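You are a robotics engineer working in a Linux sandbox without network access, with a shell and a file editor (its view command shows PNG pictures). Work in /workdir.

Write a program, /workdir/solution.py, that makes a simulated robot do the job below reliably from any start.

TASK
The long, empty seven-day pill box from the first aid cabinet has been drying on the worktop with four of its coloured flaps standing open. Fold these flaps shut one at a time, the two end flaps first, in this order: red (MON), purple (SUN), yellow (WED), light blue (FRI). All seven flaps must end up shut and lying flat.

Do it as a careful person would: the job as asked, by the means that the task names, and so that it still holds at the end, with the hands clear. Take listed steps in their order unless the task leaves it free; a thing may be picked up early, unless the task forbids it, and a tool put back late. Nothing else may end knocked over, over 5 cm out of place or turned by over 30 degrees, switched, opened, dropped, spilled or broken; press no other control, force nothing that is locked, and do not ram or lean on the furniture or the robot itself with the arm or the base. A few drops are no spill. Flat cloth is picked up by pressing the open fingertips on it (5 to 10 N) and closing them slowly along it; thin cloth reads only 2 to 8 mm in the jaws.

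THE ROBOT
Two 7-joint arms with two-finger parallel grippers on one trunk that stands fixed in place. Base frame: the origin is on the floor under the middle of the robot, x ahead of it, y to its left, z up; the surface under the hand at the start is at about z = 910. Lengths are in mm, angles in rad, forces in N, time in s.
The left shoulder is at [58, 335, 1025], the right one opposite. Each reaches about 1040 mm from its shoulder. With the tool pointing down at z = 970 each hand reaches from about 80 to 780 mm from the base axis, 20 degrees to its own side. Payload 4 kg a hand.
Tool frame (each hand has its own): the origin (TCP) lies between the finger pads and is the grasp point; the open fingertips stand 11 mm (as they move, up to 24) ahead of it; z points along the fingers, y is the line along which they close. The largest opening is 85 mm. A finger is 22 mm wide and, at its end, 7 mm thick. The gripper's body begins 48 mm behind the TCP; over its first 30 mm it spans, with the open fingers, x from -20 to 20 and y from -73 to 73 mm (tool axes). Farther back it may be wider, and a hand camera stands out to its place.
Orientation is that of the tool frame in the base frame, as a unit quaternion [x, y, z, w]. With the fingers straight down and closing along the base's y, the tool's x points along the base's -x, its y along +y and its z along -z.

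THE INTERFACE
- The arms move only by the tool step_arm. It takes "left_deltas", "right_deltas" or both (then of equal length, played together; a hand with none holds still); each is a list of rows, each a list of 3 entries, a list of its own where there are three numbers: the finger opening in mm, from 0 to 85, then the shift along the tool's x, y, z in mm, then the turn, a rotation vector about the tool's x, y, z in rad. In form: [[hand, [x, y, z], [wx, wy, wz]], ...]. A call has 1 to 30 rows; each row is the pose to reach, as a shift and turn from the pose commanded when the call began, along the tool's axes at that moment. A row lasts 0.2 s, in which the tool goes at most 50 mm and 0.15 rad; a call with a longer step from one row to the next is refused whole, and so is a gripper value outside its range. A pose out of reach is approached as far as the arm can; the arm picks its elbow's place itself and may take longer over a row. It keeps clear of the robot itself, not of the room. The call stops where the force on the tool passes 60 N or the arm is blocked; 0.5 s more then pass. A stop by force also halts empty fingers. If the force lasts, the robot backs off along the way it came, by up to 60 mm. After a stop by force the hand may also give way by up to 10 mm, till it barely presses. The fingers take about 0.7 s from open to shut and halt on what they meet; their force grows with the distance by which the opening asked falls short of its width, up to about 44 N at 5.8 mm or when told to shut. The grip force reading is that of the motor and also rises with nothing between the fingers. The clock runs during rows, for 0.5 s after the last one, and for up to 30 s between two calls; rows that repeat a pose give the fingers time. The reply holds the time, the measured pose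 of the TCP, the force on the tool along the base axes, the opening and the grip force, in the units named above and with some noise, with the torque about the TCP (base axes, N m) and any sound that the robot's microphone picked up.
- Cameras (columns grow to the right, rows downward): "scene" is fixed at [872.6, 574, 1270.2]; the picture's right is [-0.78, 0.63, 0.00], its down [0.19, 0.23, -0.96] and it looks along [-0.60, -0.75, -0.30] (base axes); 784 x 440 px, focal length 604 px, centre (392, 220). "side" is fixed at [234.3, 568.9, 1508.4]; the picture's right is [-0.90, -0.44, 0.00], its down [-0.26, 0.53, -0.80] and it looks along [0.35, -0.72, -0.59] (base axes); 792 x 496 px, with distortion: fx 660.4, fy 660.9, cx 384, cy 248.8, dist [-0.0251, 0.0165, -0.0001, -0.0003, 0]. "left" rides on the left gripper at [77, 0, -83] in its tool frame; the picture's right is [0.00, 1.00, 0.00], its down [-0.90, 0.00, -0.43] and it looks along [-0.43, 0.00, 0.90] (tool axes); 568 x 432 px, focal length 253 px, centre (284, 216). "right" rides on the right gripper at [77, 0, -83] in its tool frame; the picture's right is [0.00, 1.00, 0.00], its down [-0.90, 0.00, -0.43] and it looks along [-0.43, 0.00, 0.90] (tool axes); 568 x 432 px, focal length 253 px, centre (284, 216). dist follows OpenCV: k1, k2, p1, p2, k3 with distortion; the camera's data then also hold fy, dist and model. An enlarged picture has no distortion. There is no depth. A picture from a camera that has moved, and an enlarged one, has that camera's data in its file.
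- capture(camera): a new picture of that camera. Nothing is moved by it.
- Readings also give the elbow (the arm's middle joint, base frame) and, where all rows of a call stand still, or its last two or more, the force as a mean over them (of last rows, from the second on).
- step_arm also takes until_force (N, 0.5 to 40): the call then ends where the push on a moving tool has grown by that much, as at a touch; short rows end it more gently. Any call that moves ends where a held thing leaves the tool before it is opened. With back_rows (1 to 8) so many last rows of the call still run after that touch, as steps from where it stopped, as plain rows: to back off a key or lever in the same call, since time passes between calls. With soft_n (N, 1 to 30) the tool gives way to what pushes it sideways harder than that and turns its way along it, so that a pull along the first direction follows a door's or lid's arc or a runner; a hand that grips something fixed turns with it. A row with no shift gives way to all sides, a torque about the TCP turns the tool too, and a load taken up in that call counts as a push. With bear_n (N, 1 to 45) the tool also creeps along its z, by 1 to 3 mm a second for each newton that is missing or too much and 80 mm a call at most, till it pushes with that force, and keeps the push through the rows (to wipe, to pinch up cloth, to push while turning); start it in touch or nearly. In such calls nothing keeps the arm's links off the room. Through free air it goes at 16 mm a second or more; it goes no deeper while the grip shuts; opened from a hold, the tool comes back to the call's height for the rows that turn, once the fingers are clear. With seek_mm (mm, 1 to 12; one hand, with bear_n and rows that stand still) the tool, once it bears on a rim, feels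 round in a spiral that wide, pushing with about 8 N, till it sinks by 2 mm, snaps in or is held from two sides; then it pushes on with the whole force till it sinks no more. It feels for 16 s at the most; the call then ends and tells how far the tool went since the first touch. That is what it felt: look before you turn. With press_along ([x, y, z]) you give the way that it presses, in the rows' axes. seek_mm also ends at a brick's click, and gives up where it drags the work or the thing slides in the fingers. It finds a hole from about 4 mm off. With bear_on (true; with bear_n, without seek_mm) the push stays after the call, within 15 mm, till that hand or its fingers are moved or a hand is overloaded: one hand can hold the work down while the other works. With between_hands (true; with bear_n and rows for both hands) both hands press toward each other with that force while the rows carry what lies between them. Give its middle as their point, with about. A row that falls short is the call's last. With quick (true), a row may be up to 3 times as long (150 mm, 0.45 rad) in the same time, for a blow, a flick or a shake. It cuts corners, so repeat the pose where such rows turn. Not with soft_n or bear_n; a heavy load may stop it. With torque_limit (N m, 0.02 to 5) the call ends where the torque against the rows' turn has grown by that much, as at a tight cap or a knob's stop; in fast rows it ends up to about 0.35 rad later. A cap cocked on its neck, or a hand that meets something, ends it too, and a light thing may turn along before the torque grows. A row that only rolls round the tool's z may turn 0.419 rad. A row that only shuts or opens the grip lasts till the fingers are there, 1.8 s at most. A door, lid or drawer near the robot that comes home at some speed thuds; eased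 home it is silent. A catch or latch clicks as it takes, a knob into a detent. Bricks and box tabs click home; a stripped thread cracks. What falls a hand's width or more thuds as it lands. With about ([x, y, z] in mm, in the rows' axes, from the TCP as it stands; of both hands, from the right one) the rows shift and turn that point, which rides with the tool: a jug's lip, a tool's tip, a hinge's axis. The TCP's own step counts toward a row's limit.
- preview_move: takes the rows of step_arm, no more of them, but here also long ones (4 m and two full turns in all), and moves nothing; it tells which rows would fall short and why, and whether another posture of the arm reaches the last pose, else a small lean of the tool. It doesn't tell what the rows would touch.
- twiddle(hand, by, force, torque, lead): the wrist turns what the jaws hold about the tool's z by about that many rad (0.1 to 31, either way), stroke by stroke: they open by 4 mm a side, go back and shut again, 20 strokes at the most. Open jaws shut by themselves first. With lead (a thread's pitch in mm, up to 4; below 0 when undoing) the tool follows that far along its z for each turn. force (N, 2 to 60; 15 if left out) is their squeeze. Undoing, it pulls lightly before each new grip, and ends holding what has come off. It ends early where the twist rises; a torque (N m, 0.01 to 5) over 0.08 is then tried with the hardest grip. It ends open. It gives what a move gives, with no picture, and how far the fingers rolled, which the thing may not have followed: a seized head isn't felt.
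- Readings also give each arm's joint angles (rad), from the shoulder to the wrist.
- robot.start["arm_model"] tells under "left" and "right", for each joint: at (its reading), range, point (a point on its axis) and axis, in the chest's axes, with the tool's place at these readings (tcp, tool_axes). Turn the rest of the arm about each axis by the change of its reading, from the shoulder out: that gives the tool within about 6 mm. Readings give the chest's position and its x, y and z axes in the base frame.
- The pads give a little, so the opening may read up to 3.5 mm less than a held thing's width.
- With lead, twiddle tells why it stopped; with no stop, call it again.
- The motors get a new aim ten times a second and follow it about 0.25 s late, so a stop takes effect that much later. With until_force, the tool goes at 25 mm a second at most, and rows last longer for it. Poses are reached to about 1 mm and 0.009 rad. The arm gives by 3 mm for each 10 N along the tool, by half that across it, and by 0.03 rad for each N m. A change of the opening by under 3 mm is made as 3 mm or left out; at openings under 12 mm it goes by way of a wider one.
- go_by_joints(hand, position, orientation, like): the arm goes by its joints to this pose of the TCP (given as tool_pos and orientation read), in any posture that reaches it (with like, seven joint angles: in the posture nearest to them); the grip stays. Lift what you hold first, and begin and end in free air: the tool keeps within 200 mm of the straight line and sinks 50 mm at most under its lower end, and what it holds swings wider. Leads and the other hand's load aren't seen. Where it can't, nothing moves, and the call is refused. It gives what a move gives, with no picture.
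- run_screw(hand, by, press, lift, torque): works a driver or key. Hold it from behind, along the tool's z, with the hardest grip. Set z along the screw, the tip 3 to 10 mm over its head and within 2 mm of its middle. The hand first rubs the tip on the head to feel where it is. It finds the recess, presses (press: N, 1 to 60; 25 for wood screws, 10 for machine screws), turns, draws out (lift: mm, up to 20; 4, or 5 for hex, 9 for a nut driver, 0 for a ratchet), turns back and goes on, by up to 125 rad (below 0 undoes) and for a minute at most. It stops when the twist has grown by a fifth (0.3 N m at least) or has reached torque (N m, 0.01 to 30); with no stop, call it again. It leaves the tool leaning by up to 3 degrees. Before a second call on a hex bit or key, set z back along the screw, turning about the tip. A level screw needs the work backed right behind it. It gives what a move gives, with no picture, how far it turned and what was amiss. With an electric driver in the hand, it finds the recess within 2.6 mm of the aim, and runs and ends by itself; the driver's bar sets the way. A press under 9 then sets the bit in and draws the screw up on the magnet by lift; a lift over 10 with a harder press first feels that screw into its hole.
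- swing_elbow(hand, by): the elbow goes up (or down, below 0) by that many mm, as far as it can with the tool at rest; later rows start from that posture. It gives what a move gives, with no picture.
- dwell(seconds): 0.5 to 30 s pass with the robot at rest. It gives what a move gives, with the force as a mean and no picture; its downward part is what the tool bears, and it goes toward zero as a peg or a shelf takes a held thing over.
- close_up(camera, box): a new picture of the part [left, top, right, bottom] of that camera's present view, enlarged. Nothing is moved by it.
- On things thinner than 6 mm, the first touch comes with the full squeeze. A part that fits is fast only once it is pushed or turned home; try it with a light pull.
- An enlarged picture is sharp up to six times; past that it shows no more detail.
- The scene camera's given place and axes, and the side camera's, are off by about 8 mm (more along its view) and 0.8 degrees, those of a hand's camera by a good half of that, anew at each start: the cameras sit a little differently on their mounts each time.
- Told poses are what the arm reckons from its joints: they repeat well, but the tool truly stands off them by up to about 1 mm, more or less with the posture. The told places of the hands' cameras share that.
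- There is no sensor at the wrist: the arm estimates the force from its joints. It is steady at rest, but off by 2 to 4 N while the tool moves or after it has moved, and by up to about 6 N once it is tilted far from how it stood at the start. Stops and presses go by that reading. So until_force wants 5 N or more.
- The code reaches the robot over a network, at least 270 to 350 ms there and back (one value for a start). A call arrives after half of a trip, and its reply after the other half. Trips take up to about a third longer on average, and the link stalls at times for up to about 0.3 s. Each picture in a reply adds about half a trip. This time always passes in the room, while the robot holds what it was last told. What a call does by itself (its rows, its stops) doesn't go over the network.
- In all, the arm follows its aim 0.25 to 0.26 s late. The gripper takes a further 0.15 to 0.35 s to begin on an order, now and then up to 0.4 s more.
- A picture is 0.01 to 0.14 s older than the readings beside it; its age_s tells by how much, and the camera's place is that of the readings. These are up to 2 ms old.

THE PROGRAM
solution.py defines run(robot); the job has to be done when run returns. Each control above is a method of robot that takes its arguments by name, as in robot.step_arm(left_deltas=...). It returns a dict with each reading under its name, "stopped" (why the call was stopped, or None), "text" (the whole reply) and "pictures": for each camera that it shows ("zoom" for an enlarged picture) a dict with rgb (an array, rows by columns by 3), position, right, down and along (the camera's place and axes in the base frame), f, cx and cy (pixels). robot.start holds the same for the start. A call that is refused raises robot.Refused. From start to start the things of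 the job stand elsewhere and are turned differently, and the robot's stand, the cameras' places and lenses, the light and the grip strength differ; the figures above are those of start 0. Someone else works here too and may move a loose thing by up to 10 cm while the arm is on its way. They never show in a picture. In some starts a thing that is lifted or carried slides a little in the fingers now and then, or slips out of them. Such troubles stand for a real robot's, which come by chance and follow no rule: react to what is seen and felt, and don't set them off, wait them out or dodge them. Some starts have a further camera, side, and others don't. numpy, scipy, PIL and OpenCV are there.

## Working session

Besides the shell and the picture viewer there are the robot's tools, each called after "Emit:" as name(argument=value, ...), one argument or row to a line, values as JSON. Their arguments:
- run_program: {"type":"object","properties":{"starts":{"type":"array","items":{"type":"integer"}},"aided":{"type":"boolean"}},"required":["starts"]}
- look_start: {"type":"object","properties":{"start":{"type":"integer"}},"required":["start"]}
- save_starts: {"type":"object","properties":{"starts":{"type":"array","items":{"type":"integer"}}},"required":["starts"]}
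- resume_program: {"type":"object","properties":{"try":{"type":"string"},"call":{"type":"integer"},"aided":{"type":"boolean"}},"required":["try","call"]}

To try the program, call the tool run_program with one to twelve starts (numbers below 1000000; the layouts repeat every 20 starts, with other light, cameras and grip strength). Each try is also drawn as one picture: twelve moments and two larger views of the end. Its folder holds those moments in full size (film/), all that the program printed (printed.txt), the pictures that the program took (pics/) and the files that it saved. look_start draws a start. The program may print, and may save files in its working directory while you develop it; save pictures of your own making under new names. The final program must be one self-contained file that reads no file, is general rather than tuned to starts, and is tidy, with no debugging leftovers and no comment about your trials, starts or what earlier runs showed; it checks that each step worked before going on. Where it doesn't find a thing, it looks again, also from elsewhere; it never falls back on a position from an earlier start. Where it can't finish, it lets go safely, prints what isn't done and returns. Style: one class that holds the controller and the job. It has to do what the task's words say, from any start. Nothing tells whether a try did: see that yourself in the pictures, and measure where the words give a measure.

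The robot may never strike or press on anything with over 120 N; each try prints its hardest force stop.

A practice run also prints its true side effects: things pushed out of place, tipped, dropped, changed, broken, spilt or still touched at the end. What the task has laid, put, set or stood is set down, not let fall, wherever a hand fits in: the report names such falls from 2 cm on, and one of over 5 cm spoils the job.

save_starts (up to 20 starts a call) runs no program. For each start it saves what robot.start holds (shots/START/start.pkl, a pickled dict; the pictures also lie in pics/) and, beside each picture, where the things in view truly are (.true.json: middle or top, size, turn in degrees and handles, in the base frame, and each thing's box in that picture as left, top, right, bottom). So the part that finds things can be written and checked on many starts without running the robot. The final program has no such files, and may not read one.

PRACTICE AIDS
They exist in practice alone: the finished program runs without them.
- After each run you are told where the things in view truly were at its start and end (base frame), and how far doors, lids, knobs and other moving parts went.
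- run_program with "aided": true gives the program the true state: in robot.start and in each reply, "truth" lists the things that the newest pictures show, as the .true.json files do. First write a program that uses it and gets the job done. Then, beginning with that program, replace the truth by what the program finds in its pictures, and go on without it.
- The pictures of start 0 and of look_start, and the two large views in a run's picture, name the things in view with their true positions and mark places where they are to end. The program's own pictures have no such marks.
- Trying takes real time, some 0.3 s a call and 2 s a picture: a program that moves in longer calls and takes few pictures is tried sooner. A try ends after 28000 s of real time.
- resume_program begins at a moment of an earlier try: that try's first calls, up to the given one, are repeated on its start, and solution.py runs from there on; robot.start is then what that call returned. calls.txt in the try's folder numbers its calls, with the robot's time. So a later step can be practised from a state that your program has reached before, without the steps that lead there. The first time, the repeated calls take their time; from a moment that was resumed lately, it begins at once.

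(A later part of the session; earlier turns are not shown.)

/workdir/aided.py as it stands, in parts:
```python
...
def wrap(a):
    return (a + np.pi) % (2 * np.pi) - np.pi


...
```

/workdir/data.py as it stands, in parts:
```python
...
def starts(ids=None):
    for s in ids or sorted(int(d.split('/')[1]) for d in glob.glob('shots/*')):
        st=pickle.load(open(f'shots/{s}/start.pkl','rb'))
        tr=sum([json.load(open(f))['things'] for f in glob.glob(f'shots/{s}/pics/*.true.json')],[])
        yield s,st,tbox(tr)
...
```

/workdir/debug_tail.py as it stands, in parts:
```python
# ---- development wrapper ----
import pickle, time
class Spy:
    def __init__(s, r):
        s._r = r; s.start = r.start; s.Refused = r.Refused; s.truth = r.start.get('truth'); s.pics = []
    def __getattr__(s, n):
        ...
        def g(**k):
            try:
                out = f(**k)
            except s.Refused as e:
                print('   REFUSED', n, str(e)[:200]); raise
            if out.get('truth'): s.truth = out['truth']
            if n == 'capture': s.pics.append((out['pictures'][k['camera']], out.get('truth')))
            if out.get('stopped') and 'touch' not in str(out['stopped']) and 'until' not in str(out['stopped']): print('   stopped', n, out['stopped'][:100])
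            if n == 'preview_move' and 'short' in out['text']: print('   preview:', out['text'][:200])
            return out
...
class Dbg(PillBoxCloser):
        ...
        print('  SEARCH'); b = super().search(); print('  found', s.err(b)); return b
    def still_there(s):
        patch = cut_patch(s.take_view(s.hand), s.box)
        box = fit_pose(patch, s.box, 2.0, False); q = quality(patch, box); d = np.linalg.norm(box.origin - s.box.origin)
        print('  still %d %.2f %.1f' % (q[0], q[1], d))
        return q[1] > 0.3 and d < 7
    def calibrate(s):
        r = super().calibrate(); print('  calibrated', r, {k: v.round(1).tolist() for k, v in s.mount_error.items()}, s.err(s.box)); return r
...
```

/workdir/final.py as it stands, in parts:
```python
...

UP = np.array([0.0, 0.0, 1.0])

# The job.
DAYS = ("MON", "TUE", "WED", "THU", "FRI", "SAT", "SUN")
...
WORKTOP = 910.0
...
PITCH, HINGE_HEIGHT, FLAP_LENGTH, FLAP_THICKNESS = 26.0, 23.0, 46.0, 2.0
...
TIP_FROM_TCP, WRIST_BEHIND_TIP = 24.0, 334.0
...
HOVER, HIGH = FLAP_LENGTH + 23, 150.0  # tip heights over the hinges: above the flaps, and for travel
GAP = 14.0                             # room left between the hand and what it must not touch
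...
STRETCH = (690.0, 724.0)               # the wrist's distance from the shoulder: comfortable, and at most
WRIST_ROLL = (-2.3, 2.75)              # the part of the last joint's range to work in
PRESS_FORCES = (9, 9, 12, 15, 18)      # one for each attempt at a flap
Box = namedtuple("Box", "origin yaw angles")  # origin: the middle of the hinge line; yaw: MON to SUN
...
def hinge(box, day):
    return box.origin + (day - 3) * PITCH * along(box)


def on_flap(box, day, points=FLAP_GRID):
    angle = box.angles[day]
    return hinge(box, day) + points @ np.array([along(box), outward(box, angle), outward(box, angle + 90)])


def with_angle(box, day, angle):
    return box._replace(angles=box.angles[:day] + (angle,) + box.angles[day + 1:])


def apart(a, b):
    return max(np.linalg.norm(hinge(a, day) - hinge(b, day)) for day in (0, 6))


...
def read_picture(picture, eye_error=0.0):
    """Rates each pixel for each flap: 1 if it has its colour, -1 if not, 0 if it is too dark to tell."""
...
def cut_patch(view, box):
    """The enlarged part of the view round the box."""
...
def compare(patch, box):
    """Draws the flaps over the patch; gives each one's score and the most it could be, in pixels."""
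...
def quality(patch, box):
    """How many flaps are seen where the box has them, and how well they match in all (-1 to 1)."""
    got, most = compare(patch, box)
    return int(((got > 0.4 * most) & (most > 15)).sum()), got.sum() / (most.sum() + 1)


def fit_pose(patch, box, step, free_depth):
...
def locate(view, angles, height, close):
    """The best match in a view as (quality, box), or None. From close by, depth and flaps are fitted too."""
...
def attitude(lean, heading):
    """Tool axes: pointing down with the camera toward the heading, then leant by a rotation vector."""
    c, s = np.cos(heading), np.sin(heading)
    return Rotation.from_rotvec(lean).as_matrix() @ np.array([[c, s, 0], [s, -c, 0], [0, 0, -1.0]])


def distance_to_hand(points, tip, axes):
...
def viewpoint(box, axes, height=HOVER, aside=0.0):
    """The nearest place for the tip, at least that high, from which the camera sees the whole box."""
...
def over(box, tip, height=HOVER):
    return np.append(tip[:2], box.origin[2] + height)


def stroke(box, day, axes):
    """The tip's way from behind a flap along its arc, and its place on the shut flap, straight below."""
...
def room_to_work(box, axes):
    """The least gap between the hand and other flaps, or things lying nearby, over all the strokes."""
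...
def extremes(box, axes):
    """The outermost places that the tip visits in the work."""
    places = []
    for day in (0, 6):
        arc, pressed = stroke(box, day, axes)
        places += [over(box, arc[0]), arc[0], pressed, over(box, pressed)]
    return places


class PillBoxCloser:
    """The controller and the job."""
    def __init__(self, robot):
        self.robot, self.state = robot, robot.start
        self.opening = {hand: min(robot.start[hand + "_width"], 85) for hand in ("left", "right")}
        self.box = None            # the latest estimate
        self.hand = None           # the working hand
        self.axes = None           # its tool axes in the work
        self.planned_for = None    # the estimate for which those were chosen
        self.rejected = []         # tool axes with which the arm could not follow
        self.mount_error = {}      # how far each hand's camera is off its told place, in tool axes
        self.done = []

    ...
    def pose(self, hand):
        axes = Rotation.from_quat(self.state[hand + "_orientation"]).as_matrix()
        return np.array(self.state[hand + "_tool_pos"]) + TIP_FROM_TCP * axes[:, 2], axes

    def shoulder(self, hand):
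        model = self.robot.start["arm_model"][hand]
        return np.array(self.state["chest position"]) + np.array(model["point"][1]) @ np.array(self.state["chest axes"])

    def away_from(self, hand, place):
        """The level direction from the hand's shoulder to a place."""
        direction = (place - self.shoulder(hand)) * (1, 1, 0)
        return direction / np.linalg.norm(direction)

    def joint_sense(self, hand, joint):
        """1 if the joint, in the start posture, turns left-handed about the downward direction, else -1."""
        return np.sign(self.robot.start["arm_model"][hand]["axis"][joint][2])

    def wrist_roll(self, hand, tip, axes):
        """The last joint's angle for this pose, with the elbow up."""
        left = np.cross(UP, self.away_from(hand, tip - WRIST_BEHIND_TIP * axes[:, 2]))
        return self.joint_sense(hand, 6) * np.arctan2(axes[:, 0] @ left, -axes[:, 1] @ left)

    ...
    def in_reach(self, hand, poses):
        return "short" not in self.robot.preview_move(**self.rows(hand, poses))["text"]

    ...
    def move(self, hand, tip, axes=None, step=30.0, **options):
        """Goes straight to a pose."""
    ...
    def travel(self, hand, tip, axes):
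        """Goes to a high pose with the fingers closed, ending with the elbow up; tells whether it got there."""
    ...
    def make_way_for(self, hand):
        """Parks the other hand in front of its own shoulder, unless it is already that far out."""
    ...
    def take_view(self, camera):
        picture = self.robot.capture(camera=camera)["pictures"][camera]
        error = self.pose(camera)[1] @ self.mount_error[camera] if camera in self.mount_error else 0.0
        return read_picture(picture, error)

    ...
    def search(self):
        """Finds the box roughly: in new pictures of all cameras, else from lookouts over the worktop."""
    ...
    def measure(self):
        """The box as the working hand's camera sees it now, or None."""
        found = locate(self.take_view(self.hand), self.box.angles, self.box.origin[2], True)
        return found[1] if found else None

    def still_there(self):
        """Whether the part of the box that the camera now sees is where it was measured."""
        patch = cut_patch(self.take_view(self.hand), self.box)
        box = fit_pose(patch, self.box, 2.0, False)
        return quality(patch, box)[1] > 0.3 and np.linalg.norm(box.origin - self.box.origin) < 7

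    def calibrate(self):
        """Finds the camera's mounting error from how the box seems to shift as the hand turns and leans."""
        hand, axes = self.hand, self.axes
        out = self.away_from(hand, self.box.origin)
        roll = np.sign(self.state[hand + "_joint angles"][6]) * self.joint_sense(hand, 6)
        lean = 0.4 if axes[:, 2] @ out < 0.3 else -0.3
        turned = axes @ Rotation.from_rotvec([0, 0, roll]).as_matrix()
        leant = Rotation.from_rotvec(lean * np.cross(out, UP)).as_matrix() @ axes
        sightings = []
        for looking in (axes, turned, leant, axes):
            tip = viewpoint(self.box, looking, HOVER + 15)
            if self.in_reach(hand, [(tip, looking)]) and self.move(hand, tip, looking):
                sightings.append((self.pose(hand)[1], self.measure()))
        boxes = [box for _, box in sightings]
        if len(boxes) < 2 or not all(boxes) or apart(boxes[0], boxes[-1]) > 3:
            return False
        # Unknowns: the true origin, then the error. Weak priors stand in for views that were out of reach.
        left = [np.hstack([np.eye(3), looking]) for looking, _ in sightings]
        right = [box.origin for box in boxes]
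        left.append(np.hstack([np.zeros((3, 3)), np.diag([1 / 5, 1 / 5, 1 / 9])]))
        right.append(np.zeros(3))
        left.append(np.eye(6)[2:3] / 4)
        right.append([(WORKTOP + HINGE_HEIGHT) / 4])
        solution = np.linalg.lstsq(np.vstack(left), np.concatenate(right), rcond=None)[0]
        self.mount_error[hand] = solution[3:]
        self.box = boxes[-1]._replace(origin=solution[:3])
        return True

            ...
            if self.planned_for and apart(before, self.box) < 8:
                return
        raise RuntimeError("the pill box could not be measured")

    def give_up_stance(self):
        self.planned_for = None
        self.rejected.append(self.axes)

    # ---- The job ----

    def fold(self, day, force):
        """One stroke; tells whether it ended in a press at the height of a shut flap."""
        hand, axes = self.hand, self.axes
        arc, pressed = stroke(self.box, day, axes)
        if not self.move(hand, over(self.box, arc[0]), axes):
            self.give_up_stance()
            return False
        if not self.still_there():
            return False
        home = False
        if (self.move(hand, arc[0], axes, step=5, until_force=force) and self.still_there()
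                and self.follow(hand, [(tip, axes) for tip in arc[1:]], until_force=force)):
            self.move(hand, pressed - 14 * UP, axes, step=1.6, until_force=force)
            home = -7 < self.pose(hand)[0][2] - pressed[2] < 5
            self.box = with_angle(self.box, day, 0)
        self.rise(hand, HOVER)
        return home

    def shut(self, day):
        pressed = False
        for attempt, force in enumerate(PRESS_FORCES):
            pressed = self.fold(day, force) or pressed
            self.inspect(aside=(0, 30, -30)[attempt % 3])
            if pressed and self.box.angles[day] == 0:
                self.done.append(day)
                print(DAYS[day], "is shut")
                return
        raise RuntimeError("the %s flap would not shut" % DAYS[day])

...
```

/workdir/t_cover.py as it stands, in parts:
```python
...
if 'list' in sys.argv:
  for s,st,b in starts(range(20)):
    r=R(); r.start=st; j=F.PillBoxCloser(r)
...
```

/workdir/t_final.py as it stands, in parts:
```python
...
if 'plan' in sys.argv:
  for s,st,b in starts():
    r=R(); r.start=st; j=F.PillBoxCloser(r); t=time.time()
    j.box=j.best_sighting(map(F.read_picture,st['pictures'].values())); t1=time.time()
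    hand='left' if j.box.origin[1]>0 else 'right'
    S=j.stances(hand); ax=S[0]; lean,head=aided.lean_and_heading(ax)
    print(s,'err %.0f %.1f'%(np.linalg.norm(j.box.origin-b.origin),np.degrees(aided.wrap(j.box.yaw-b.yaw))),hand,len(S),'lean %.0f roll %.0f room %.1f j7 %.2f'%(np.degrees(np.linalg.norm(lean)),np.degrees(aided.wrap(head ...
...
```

```bash
cd /workdir && cat > t_cover2.py <<'E'
from data import *
import final as F, sys, itertools
from multiprocessing import Pool
class R: pass
A=(100.,0,100.,0,100.,0,100.)
st=pickle.load(open('shots/0/start.pkl','rb'))
def room2(box, axes):
    ring = np.array([[r * np.cos(a), r * np.sin(a), 0] for r in range(70, 200, 25) for a in np.arange(0, 6.3, 0.26)])
    g1,g2,g3=[],[],[]
    for day in F.ORDER:
        arc, pressed = F.stroke(box, day, axes)
        others = np.vstack([F.on_flap(box, k) for k in range(7) if abs(k - day) > 1])
        g1 += [F.distance_to_hand(others, tip, axes) for tip in arc[::3] + [pressed]]
        g2.append(F.distance_to_hand(ring + F.over(box, pressed, 30 - 23), pressed, axes))
        g3.append(F.distance_to_hand(ring + F.over(box, pressed, 0 - 23), pressed, axes))
        box = F.with_angle(box, day, 0)
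    return min(g1),min(g2),min(g3)
def cell(a):
    x,y,yaw=a; r=R(); r.start=st; j=F.PillBoxCloser(r); j.box=F.Box(np.array([x,y,933.]),np.radians(yaw),A)
    res=[]
    for hand in ('left','right'):
        out=j.away_from(hand,j.box.origin)
        for lean,side,roll in itertools.product(range(25,61,5),(-30,-15,0,15,30),range(-180,180,15)):
            ax=F.attitude(np.radians(lean)*np.cross(out,F.UP)+np.radians(side)*out,j.box.yaw-np.pi/2+np.radians(roll))
            pl=F.extremes(j.box,ax); w=np.array(pl)-334*ax[:,2]
            if np.linalg.norm(w-j.shoulder(hand),axis=1).max()>724: continue
            if not all(-2.3<j.wrist_roll(hand,t,ax)<2.75 for t in pl[::4]): continue
            res.append((hand,lean,side,roll)+room2(j.box,ax))
    def best(f,key):
        c=[r for r in res if f(r)]
        if not c: return '-'
        b=max(c,key=key); return '%s%d,%d,%d:%.0f'%(b[0][0],b[1],b[2],b[3],key(b))
    k1=lambda r:min(r[4],r[5]); k2=lambda r:min(r[4],r[6])
    return '%d %d %4d | %-16s %-16s %-16s %-16s %-16s'%(x,y,yaw,best(lambda r:r[2]==0 and abs(r[3])<=90,k1),best(lambda r:abs(r[3])<=90,k1),best(lambda r:True,k1),best(lambda r:abs(r[3])<=90,k2),best(lambda r:True,k2))
with Pool(2) as p:
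    for l in p.map(cell,[(820,0,yaw) for yaw in range(-180,180,30)]+[(830,-150,yaw) for yaw in range(-180,180,30)]): print(l)
E
time OMP_NUM_THREADS=1 python3 t_cover2.py
```

```text
820 0 -180 | r45,0,-30:1      r45,0,-30:1      l50,-15,-120:8   r45,0,-30:1      l50,-15,-120:8  
820 0 -150 | l45,0,-30:0      r45,-15,45:1     l50,0,-135:12    r45,-15,45:3     l50,0,-135:12   
820 0 -120 | r45,0,-30:0      l50,-15,45:0     l40,0,-180:22    l50,-15,45:0     l40,0,-180:22   
820 0  -90 | r45,0,-30:2      r45,0,-30:2      l50,0,150:12     l50,15,15:3      r50,-15,-150:13 
820 0  -60 | r50,0,-45:2      r50,0,-45:2      r40,0,-180:22    r50,0,-45:2      r40,0,-180:22   
820 0  -30 | l45,0,-45:0      l45,15,-45:3     r50,0,135:12     l45,15,-45:3     r50,0,135:12    
820 0    0 | l45,0,30:1       l45,0,30:1       r45,0,120:10     l45,0,30:1       r45,0,120:10    
820 0   30 | l45,0,90:3       l45,-15,-90:8    l45,-15,-90:8    l50,-30,-90:20   l50,-30,-90:20  
820 0   60 | l40,0,90:15      l40,0,90:15      l40,0,90:15      l55,0,-90:20     l55,0,-90:20    
820 0   90 | l40,0,-90:14     l40,0,-90:14     l40,0,-90:14     l50,15,90:20     l50,15,90:20    
820 0  120 | r40,0,-90:14     r40,0,-90:14     r40,0,-90:14     r55,0,-90:20     r55,0,-90:20    
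820 0  150 | r45,0,-90:3      r45,15,-90:7     r45,15,-90:7     r50,30,90:20     r50,30,90:20    
830 -150 -180 | r40,0,-15:6      r40,0,-15:6      r40,-30,-120:7   r40,0,-15:6      r40,-30,-120:7  
830 -150 -150 | r40,0,45:2       r40,-15,45:7     r40,-15,-120:17  r40,-15,45:12    r40,-15,-120:17 
830 -150 -120 | r40,0,-30:3      r40,-15,15:7     r40,0,-120:21    r40,-15,15:13    r40,0,-120:21   
830 -150  -90 | r35,0,75:21      r35,0,75:21      r35,-15,-180:22  r35,0,75:21      r35,-15,-180:22 
830 -150  -60 | r35,0,-45:22     r35,0,-45:22     r35,15,-180:22   r40,0,-45:22     r35,15,-180:22  
830 -150  -30 | r40,0,-75:10     r40,0,-75:10     r40,0,120:20     r40,0,-75:10     r40,0,120:20    
830 -150    0 | r40,0,15:1       r40,15,90:2      r40,15,120:16    r40,15,90:2      r40,15,120:16   
830 -150   30 | r40,0,15:6       r40,0,15:6       r40,0,15:6       l60,-15,-90:15   l60,-15,-90:15  
830 -150   60 | r35,0,60:9       r40,-15,75:12    r40,-15,75:12    l55,0,-90:20     l55,0,-90:20    
830 -150   90 | r35,0,-90:20     r35,0,-90:20     r35,0,-90:20     r55,-15,-90:20   r55,-15,-90:20  
830 -150  120 | r35,0,90:19      r35,0,90:19      r35,0,90:19      r50,15,90:20     r50,15,90:20    
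830 -150  150 | r40,0,-60:3      r40,15,-90:11    r40,15,-90:11    r40,30,90:19     r40,30,90:19    
real	1m1.034s
user	1m59.372s
sys	0m0.115s
```

```bash
cd /workdir && cat > t_coarse.py <<'E'
from data import *
import final as F, sys
class R: pass
ids=[s for s in sorted(int(d.split('/')[1]) for d in glob.glob('shots/*')) if s>=int(sys.argv[1])]
for s,st,b in starts(ids):
    line='%d'%s
    for cam,p in st['pictures'].items():
        f=F.locate(F.read_picture(p),(100.,0,100.,0,100.,0,100.),933,False)
        line+='  %s '%cam[:2]+('%-14s'%'-' if not f else '%.1f %3.0f %5.1f'%(f[0],np.linalg.norm(f[1].origin-b.origin),np.degrees(aided.wrap(f[1].yaw-b.yaw))))
    print(line)
E
python3 t_coarse.py 100
```

```text
100  sc 6.6  37   0.3  ri 5.6  13  -0.2  le 7.8   6  -0.5  si 8.0  13  -0.0
101  sc 8.0  12  -0.1  ri 7.8   7   0.6  le 8.0   7  -0.2  si 7.9   2   0.4
102  sc 8.0   8  -0.1  ri 7.9   3   0.3  le 8.0   7   0.8  si 8.0  13   0.1
103  sc 7.9  16  -1.1  ri 7.9   9  -0.5  le 8.0   6  -0.2  si 8.0   5   0.0
104  sc 6.9  30   0.4  ri -               le -               si 8.0   4   0.4
105  sc 7.9  13  -0.1  ri 6.8   7   0.2  le -               si 7.9   4   0.1
106  sc 8.0  13  -0.6  ri -               le 7.9   3  -0.7  si 7.9   5  -0.3
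107  sc 8.0   4  -0.5  ri 5.6   9  -0.5  le 7.8   5  -0.0  si 7.9   7   0.5
108  sc 8.0   8   0.5  ri 5.5   5  -0.5  le 4.6   2   1.2  si 6.7   8  -0.0
109  sc 5.6  31  -0.6  ri 8.0   3  -1.1  le 7.9  10  -0.4  si 8.0   4  -0.2
110  sc 8.0   9  -0.9  ri 8.0  10   0.1  le 8.0   9   0.0  si 8.0   9   0.1
111  sc 7.9   9  -0.2  ri 7.0   5  -0.9  le 8.0   4   0.2  si 8.0   3   0.1
112  sc 7.9   7  -0.3  ri 6.6   6   0.5  le 4.6   1   0.9  si 8.0   5   0.1
113  sc 7.7  21   0.8  ri 8.0   7  -1.0  le -               si 7.9   5   0.5
114  sc 8.0   6  -0.1  ri 5.7   5   0.6  le 7.7   5  -0.0  si 8.0   7  -0.2
115  sc 7.9  10  -0.8  ri 8.0   4   0.5  le 5.5   8   0.3  si 7.9  15   0.1
116  sc 7.9  13  -0.6  ri 7.9   5  -0.1  le 5.8   6   0.1  si 5.8   9  -0.4
117  sc 7.9   6  -0.2  ri 3.5   6  -3.3  le 4.7   3  -0.6  si 8.0   9   0.4
118  sc 7.9  20  -0.1  ri 6.7   4   0.1  le -               si 8.0  11  -0.1
119  sc 8.0  16  -0.1  ri 7.9  10   1.0  le -               si 8.0   8   0.1
```

```bash
cd /workdir && cp final.py final_v1.py && python3 - <<'E'
s=open('final.py').read()
def between(a,b,new):
    global s
    i=s.index(a); k=s.index(b,i)
    s=s[:i]+new+s[k:]
between("    def still_there(self):","    def calibrate(self):",'''    def still_there(self, day):
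        """False if the part of the box that the camera now sees is not where it was measured."""
        patch = cut_patch(self.take_view(self.hand), self.box)
        if compare(patch, self.box)[1].sum() < 150:  # hidden behind the fingers
            return True
        box = fit_pose(patch, self.box, 2.0, False)
        return quality(patch, box)[1] > 0.3 and np.linalg.norm(hinge(box, day) - hinge(self.box, day)) < 7

''')
between("    def calibrate(self):","    def give_up_stance(self):",'''    def look_with(self, axes, height=HOVER):
        """Takes the camera to where it sees the whole box; after a miss, to a somewhat different place."""
        tip = viewpoint(self.box, axes, height, aside=(0, 30, -30)[self.misses % 3])
        return self.in_reach(self.hand, [(tip, axes)]) and self.move(self.hand, tip, axes)

    def calibrate(self):
        """Finds the camera's mounting error from how the box seems to shift as the hand turns and leans."""
        hand, axes = self.hand, self.axes
        out = self.away_from(hand, self.box.origin)
        roll = np.sign(self.state[hand + "_joint angles"][6]) * self.joint_sense(hand, 6)
        lean = 0.4 if axes[:, 2] @ out < 0.3 else -0.3
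        turned = axes @ Rotation.from_rotvec([0, 0, roll]).as_matrix()
        leant = Rotation.from_rotvec(lean * np.cross(out, UP)).as_matrix() @ axes
        sightings = []
        for looking in (turned, leant, axes):
            box = self.measure() if self.look_with(looking, HOVER + 15) else None
            if box:
                sightings.append((self.pose(hand)[1], box.origin))
        if not box or apart(box, self.box) > 4:
            return False
        # Unknowns: the true origin, then the error. Weak priors stand in for views that are missing.
        left = [np.hstack([np.eye(3), looking]) for looking, _ in sightings]
        right = [origin for _, origin in sightings]
        left += [np.eye(6)[3:] / [[5], [5], [9]], np.eye(6)[2:3] / 4]
        right += [np.zeros(3), [(WORKTOP + HINGE_HEIGHT) / 4]]
        solution = np.linalg.lstsq(np.vstack(left), np.concatenate(right), rcond=None)[0]
        self.box, self.mount_error[hand] = box._replace(origin=solution[:3]), solution[3:]
        return True

    # ---- Taking up position ----

    def stance_cost(self, hand, axes):
        """How awkward it is to fold all flaps with this hand held this way; None if it can't be done."""
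        places = extremes(self.box, axes)
        stretch = np.linalg.norm(places - WRIST_BEHIND_TIP * axes[:, 2] - self.shoulder(hand), axis=1).max()
        if (stretch > STRETCH[1]
                or not all(WRIST_ROLL[0] < self.wrist_roll(hand, tip, axes) < WRIST_ROLL[1] for tip in places[::4])
                or any(hand == other and np.allclose(axes, tried, atol=0.1) for other, tried in self.rejected)):
            return None
        room = min(room_to_work(self.box, axes), GAP)
        distance = np.linalg.norm(self.shoulder(hand) - self.box.origin) - 100 * (hand == self.hand)
        return distance / 500 + max(stretch - STRETCH[0], 0) / 200 - room / 12 if room > 3 else None

    def stances(self):
        """The workable pairs of hand and tool axes, the best first: upright, the camera in front of the box."""
        rated = []
        for hand, lean, roll in itertools.product(HANDS, np.radians(range(0, 56, 5)), np.radians(range(-180, 180, 15))):
            out = self.away_from(hand, self.box.origin)
            axes = attitude(lean * np.cross(out, UP), self.box.yaw - np.pi / 2 + roll)
            cost = self.stance_cost(hand, axes)
            if cost is not None:
                rated.append((cost + lean + 0.15 * abs(roll), hand, axes))
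        return [stance[1:] for stance in sorted(rated, key=lambda stance: stance[0])]

    def take_stance(self):
        """Chooses the hand and how to hold it, and brings it high over the box."""
        for hand, axes in self.stances()[:12]:
            self.make_way_for(hand)
            out = self.away_from(hand, self.box.origin)
            tip = viewpoint(self.box, axes) - 60 * out
            tip[2] = max(tip[2], self.box.origin[2] + HIGH)
            if self.travel(hand, tip, axes):
                self.hand, self.axes = hand, axes
                if self.in_reach(hand, [(place + 10 * out, axes) for place in extremes(self.box, axes)]):
                    self.planned_for = self.box
                    return
        raise RuntimeError("neither hand can reach the flaps")

''')
between("    def give_up_stance(self):","    # ---- The job ----",'''    def give_up_stance(self):
        self.planned_for = None
        self.rejected.append((self.hand, self.axes))

    def inspect(self):
        """Measures the box and its flaps from close by, following it if it lies elsewhere than thought."""
        for _ in range(16):
            in_position = self.planned_for and apart(self.planned_for, self.box) < 35
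            if not in_position:
                self.take_stance()
            elif not self.look_with(self.axes):
                self.give_up_stance()
                continue
            before, seen = self.box, self.measure()
            self.misses += not seen
            self.box = seen or self.search()
            if in_position and seen and apart(before, seen) < 10:
                if self.hand in self.mount_error or self.calibrate():
                    return
        raise RuntimeError("the pill box could not be measured")

''')
s=s.replace("if not self.still_there():","if not self.still_there(day):").replace("and self.still_there()\n","and self.still_there(day)\n")
s=s.replace('''        for attempt, force in enumerate(PRESS_FORCES):
            pressed = self.fold(day, force) or pressed
            self.inspect(aside=(0, 30, -30)[attempt % 3])
            if pressed and self.box.angles[day] == 0:
                self.done.append(day)
                print(DAYS[day], "is shut")
                return
''','''        for force in PRESS_FORCES:
            pressed = self.fold(day, force) or pressed
            self.inspect()
            if pressed and self.box.angles[day] == 0:
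                self.done.append(day)
                print(DAYS[day], "is shut")
                return
            self.misses += 1
''')
s=s.replace("        self.rejected = []         # tool axes with which the arm could not follow\n",
"        self.rejected = []         # pairs of hand and tool axes with which the arm could not follow\n        self.misses = 0            # looks that did not show what was expected\n")
s=s.replace('UP = np.array([0.0, 0.0, 1.0])\n','UP = np.array([0.0, 0.0, 1.0])\nHANDS = ("right", "left")\n')
s=s.replace('for hand in ("left", "right")}','for hand in HANDS}')
s=s.replace('''itertools.product(
                ("right", "left"), ((430''','''itertools.product(
                HANDS, ((430''')
s=s.replace("""        places += [over(box, arc[0]), arc[0], pressed, over(box, pressed)]
    return places""","""        places += [over(box, arc[0]), arc[0], pressed, over(box, pressed)]
    return np.array(places)""")
open('final.py','w').write(s)

d=open('debug_tail.py').read()
i=d.index("    def still_there(s):"); k=d.index("    def calibrate(s):")
d=d[:i]+'''    def still_there(s, day):
        r = super().still_there(day)
        pic = s.robot.pics[-1][0]; patch = cut_patch(read_picture(pic, s.pose(s.hand)[1] @ s.mount_error[s.hand]), s.box)
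        box = fit_pose(patch, s.box, 2.0, False); q = quality(patch, box)
        dprint('  still', r, '%d %.2f %.1f most %d' % (q[0], q[1], np.linalg.norm(hinge(box, day) - hinge(s.box, day)), compare(patch, s.box)[1].sum()))
        return r
'''+d[k:]
d=d.replace(" print("," dprint(").replace("import pickle, time\n","import pickle, time\ndef dprint(*a):\n    print(*a, file=open('dbg.txt', 'a'))\n")
d=d.replace("and 'touch' not in str(out['stopped']) and 'until' not in str(out['stopped'])","and 'as much as was asked' not in str(out['stopped'])")
open('debug_tail.py','w').write(d)

t=open('t_final.py').read()
t=t.replace("""    hand='left' if j.box.origin[1]>0 else 'right'
    S=j.stances(hand); ax=S[0];""","""    S=j.stances(); hand,ax=S[0];""").replace("in starts():","in starts(range(20)):")
open('t_final.py','w').write(t)
E
python3 t_final.py plan; cat final.py debug_tail.py > solution.py; tail -50 debug_tail.py
```

```text
0 err 3 -0.1 left 215 lean 0 roll 0 room 15.7 j7 -1.01 0.7 2.1
1 err 3 0.3 right 274 lean 0 roll 0 room 15.7 j7 1.02 0.7 2.4
2 err 1 0.2 right 272 lean 0 roll 0 room 15.7 j7 0.14 0.8 2.1
3 err 15 -0.2 left 322 lean 0 roll 0 room 15.7 j7 1.57 0.6 2.6
4 err 11 -0.5 right 175 lean 5 roll 0 room 15.1 j7 -0.33 0.8 1.9
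5 err 5 -0.0 right 255 lean 5 roll 15 room 22.1 j7 -2.11 1.2 2.4
6 err 10 -0.2 right 249 lean 5 roll 0 room 14.5 j7 1.01 0.7 2.3
7 err 10 -0.4 left 184 lean 0 roll 0 room 15.7 j7 -0.68 0.6 1.9
8 err 14 -0.0 right 138 lean 10 roll 0 room 13.7 j7 -0.18 0.7 1.7
9 err 11 -1.5 right 31 lean 40 roll -30 room 16.1 j7 2.57 0.5 1.1
10 err 10 0.5 right 231 lean 5 roll -15 room 22.0 j7 1.78 0.5 2.2
11 err 2 0.1 right 245 lean 0 roll -45 room 16.3 j7 2.60 0.9 2.4
12 err 16 0.7 left 226 lean 5 roll 0 room 14.6 j7 -0.87 0.8 2.1
13 err 24 1.0 right 79 lean 35 roll 45 room 15.6 j7 -2.02 0.7 1.4
14 err 7 0.8 left 261 lean 0 roll 0 room 15.7 j7 -1.18 0.8 2.2
15 err 9 0.1 left 272 lean 0 roll 0 room 15.7 j7 1.12 0.5 2.5
16 err 4 -0.4 left 293 lean 0 roll 30 room 15.9 j7 2.43 0.7 2.5
17 err 19 0.4 left 275 lean 10 roll 15 room 22.2 j7 2.51 0.6 2.5
18 err 7 0.4 right 39 lean 25 roll -15 room 15.7 j7 0.77 0.9 1.2
19 err 9 0.4 right 181 lean 0 roll 0 room 15.7 j7 0.03 0.7 1.8
# ---- development wrapper ----
import pickle, time
def dprint(*a):
    print(*a, file=open('dbg.txt', 'a'))
class Spy:
    def __init__(s, r):
        s._r = r; s.start = r.start; s.Refused = r.Refused; s.truth = r.start.get('truth'); s.pics = []
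    def __getattr__(s, n):
        f = getattr(s._r, n)
        def g(**k):
            try:
                out = f(**k)
            except s.Refused as e:
                dprint('   REFUSED', n, str(e)[:200]); raise
            if out.get('truth'): s.truth = out['truth']
            if n == 'capture': s.pics.append((out['pictures'][k['camera']], out.get('truth')))
            if out.get('stopped') and 'as much as was asked' not in str(out['stopped']): dprint('   stopped', n, out['stopped'][:100])
            if n == 'preview_move' and 'short' in out['text']: dprint('   preview:', out['text'][:200])
            return out
        return g
def true_origin(tr):
    P = {tuple(t['pivot']) for t in tr or [] if t['name'] == 'flip'}
    return np.mean(list(P), axis=0) if len(P) == 7 else None
class Dbg(PillBoxCloser):
    def err(s, box):
        o = true_origin(s.robot.truth)
        if box is None: return None
        return (box.origin.round(1).tolist() if o is None else ('err', (box.origin - o).round(1).tolist())), round(float(np.degrees(box.yaw)), 1), tuple(int(a) for a in box.angles)
    def measure(s):
        b = super().measure(); dprint('  t%.0f measure' % s.state['t'], s.err(b)); return b
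    def search(s):
        dprint('  SEARCH'); b = super().search(); dprint('  found', s.err(b)); return b
    def still_there(s, day):
        r = super().still_there(day)
        pic = s.robot.pics[-1][0]; patch = cut_patch(read_picture(pic, s.pose(s.hand)[1] @ s.mount_error[s.hand]), s.box)
        box = fit_pose(patch, s.box, 2.0, False); q = quality(patch, box)
        dprint('  still', r, '%d %.2f %.1f most %d' % (q[0], q[1], np.linalg.norm(hinge(box, day) - hinge(s.box, day)), compare(patch, s.box)[1].sum()))
        return r
    def calibrate(s):
        r = super().calibrate(); dprint('  calibrated', r, {k: v.round(1).tolist() for k, v in s.mount_error.items()}, s.err(s.box)); return r
    def take_stance(s):
        super().take_stance(); dprint('  stance', s.hand, 'lean %.0f' % np.degrees(np.arccos(-s.axes[2, 2])), np.round(s.state[s.hand + '_joint angles'], 2))
    def give_up_stance(s):
        dprint('  GIVE UP', s.state['text'][:300]); super().give_up_stance()
    def fold(s, day, force):
        r = super().fold(day, force); dprint('  fold', day, r); return r
def run(robot):
    spy = Spy(robot); j = Dbg(spy); j.run()
    dprint('t', j.state['t'])
    pickle.dump(spy.pics, open('caps.pkl', 'wb'))
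```

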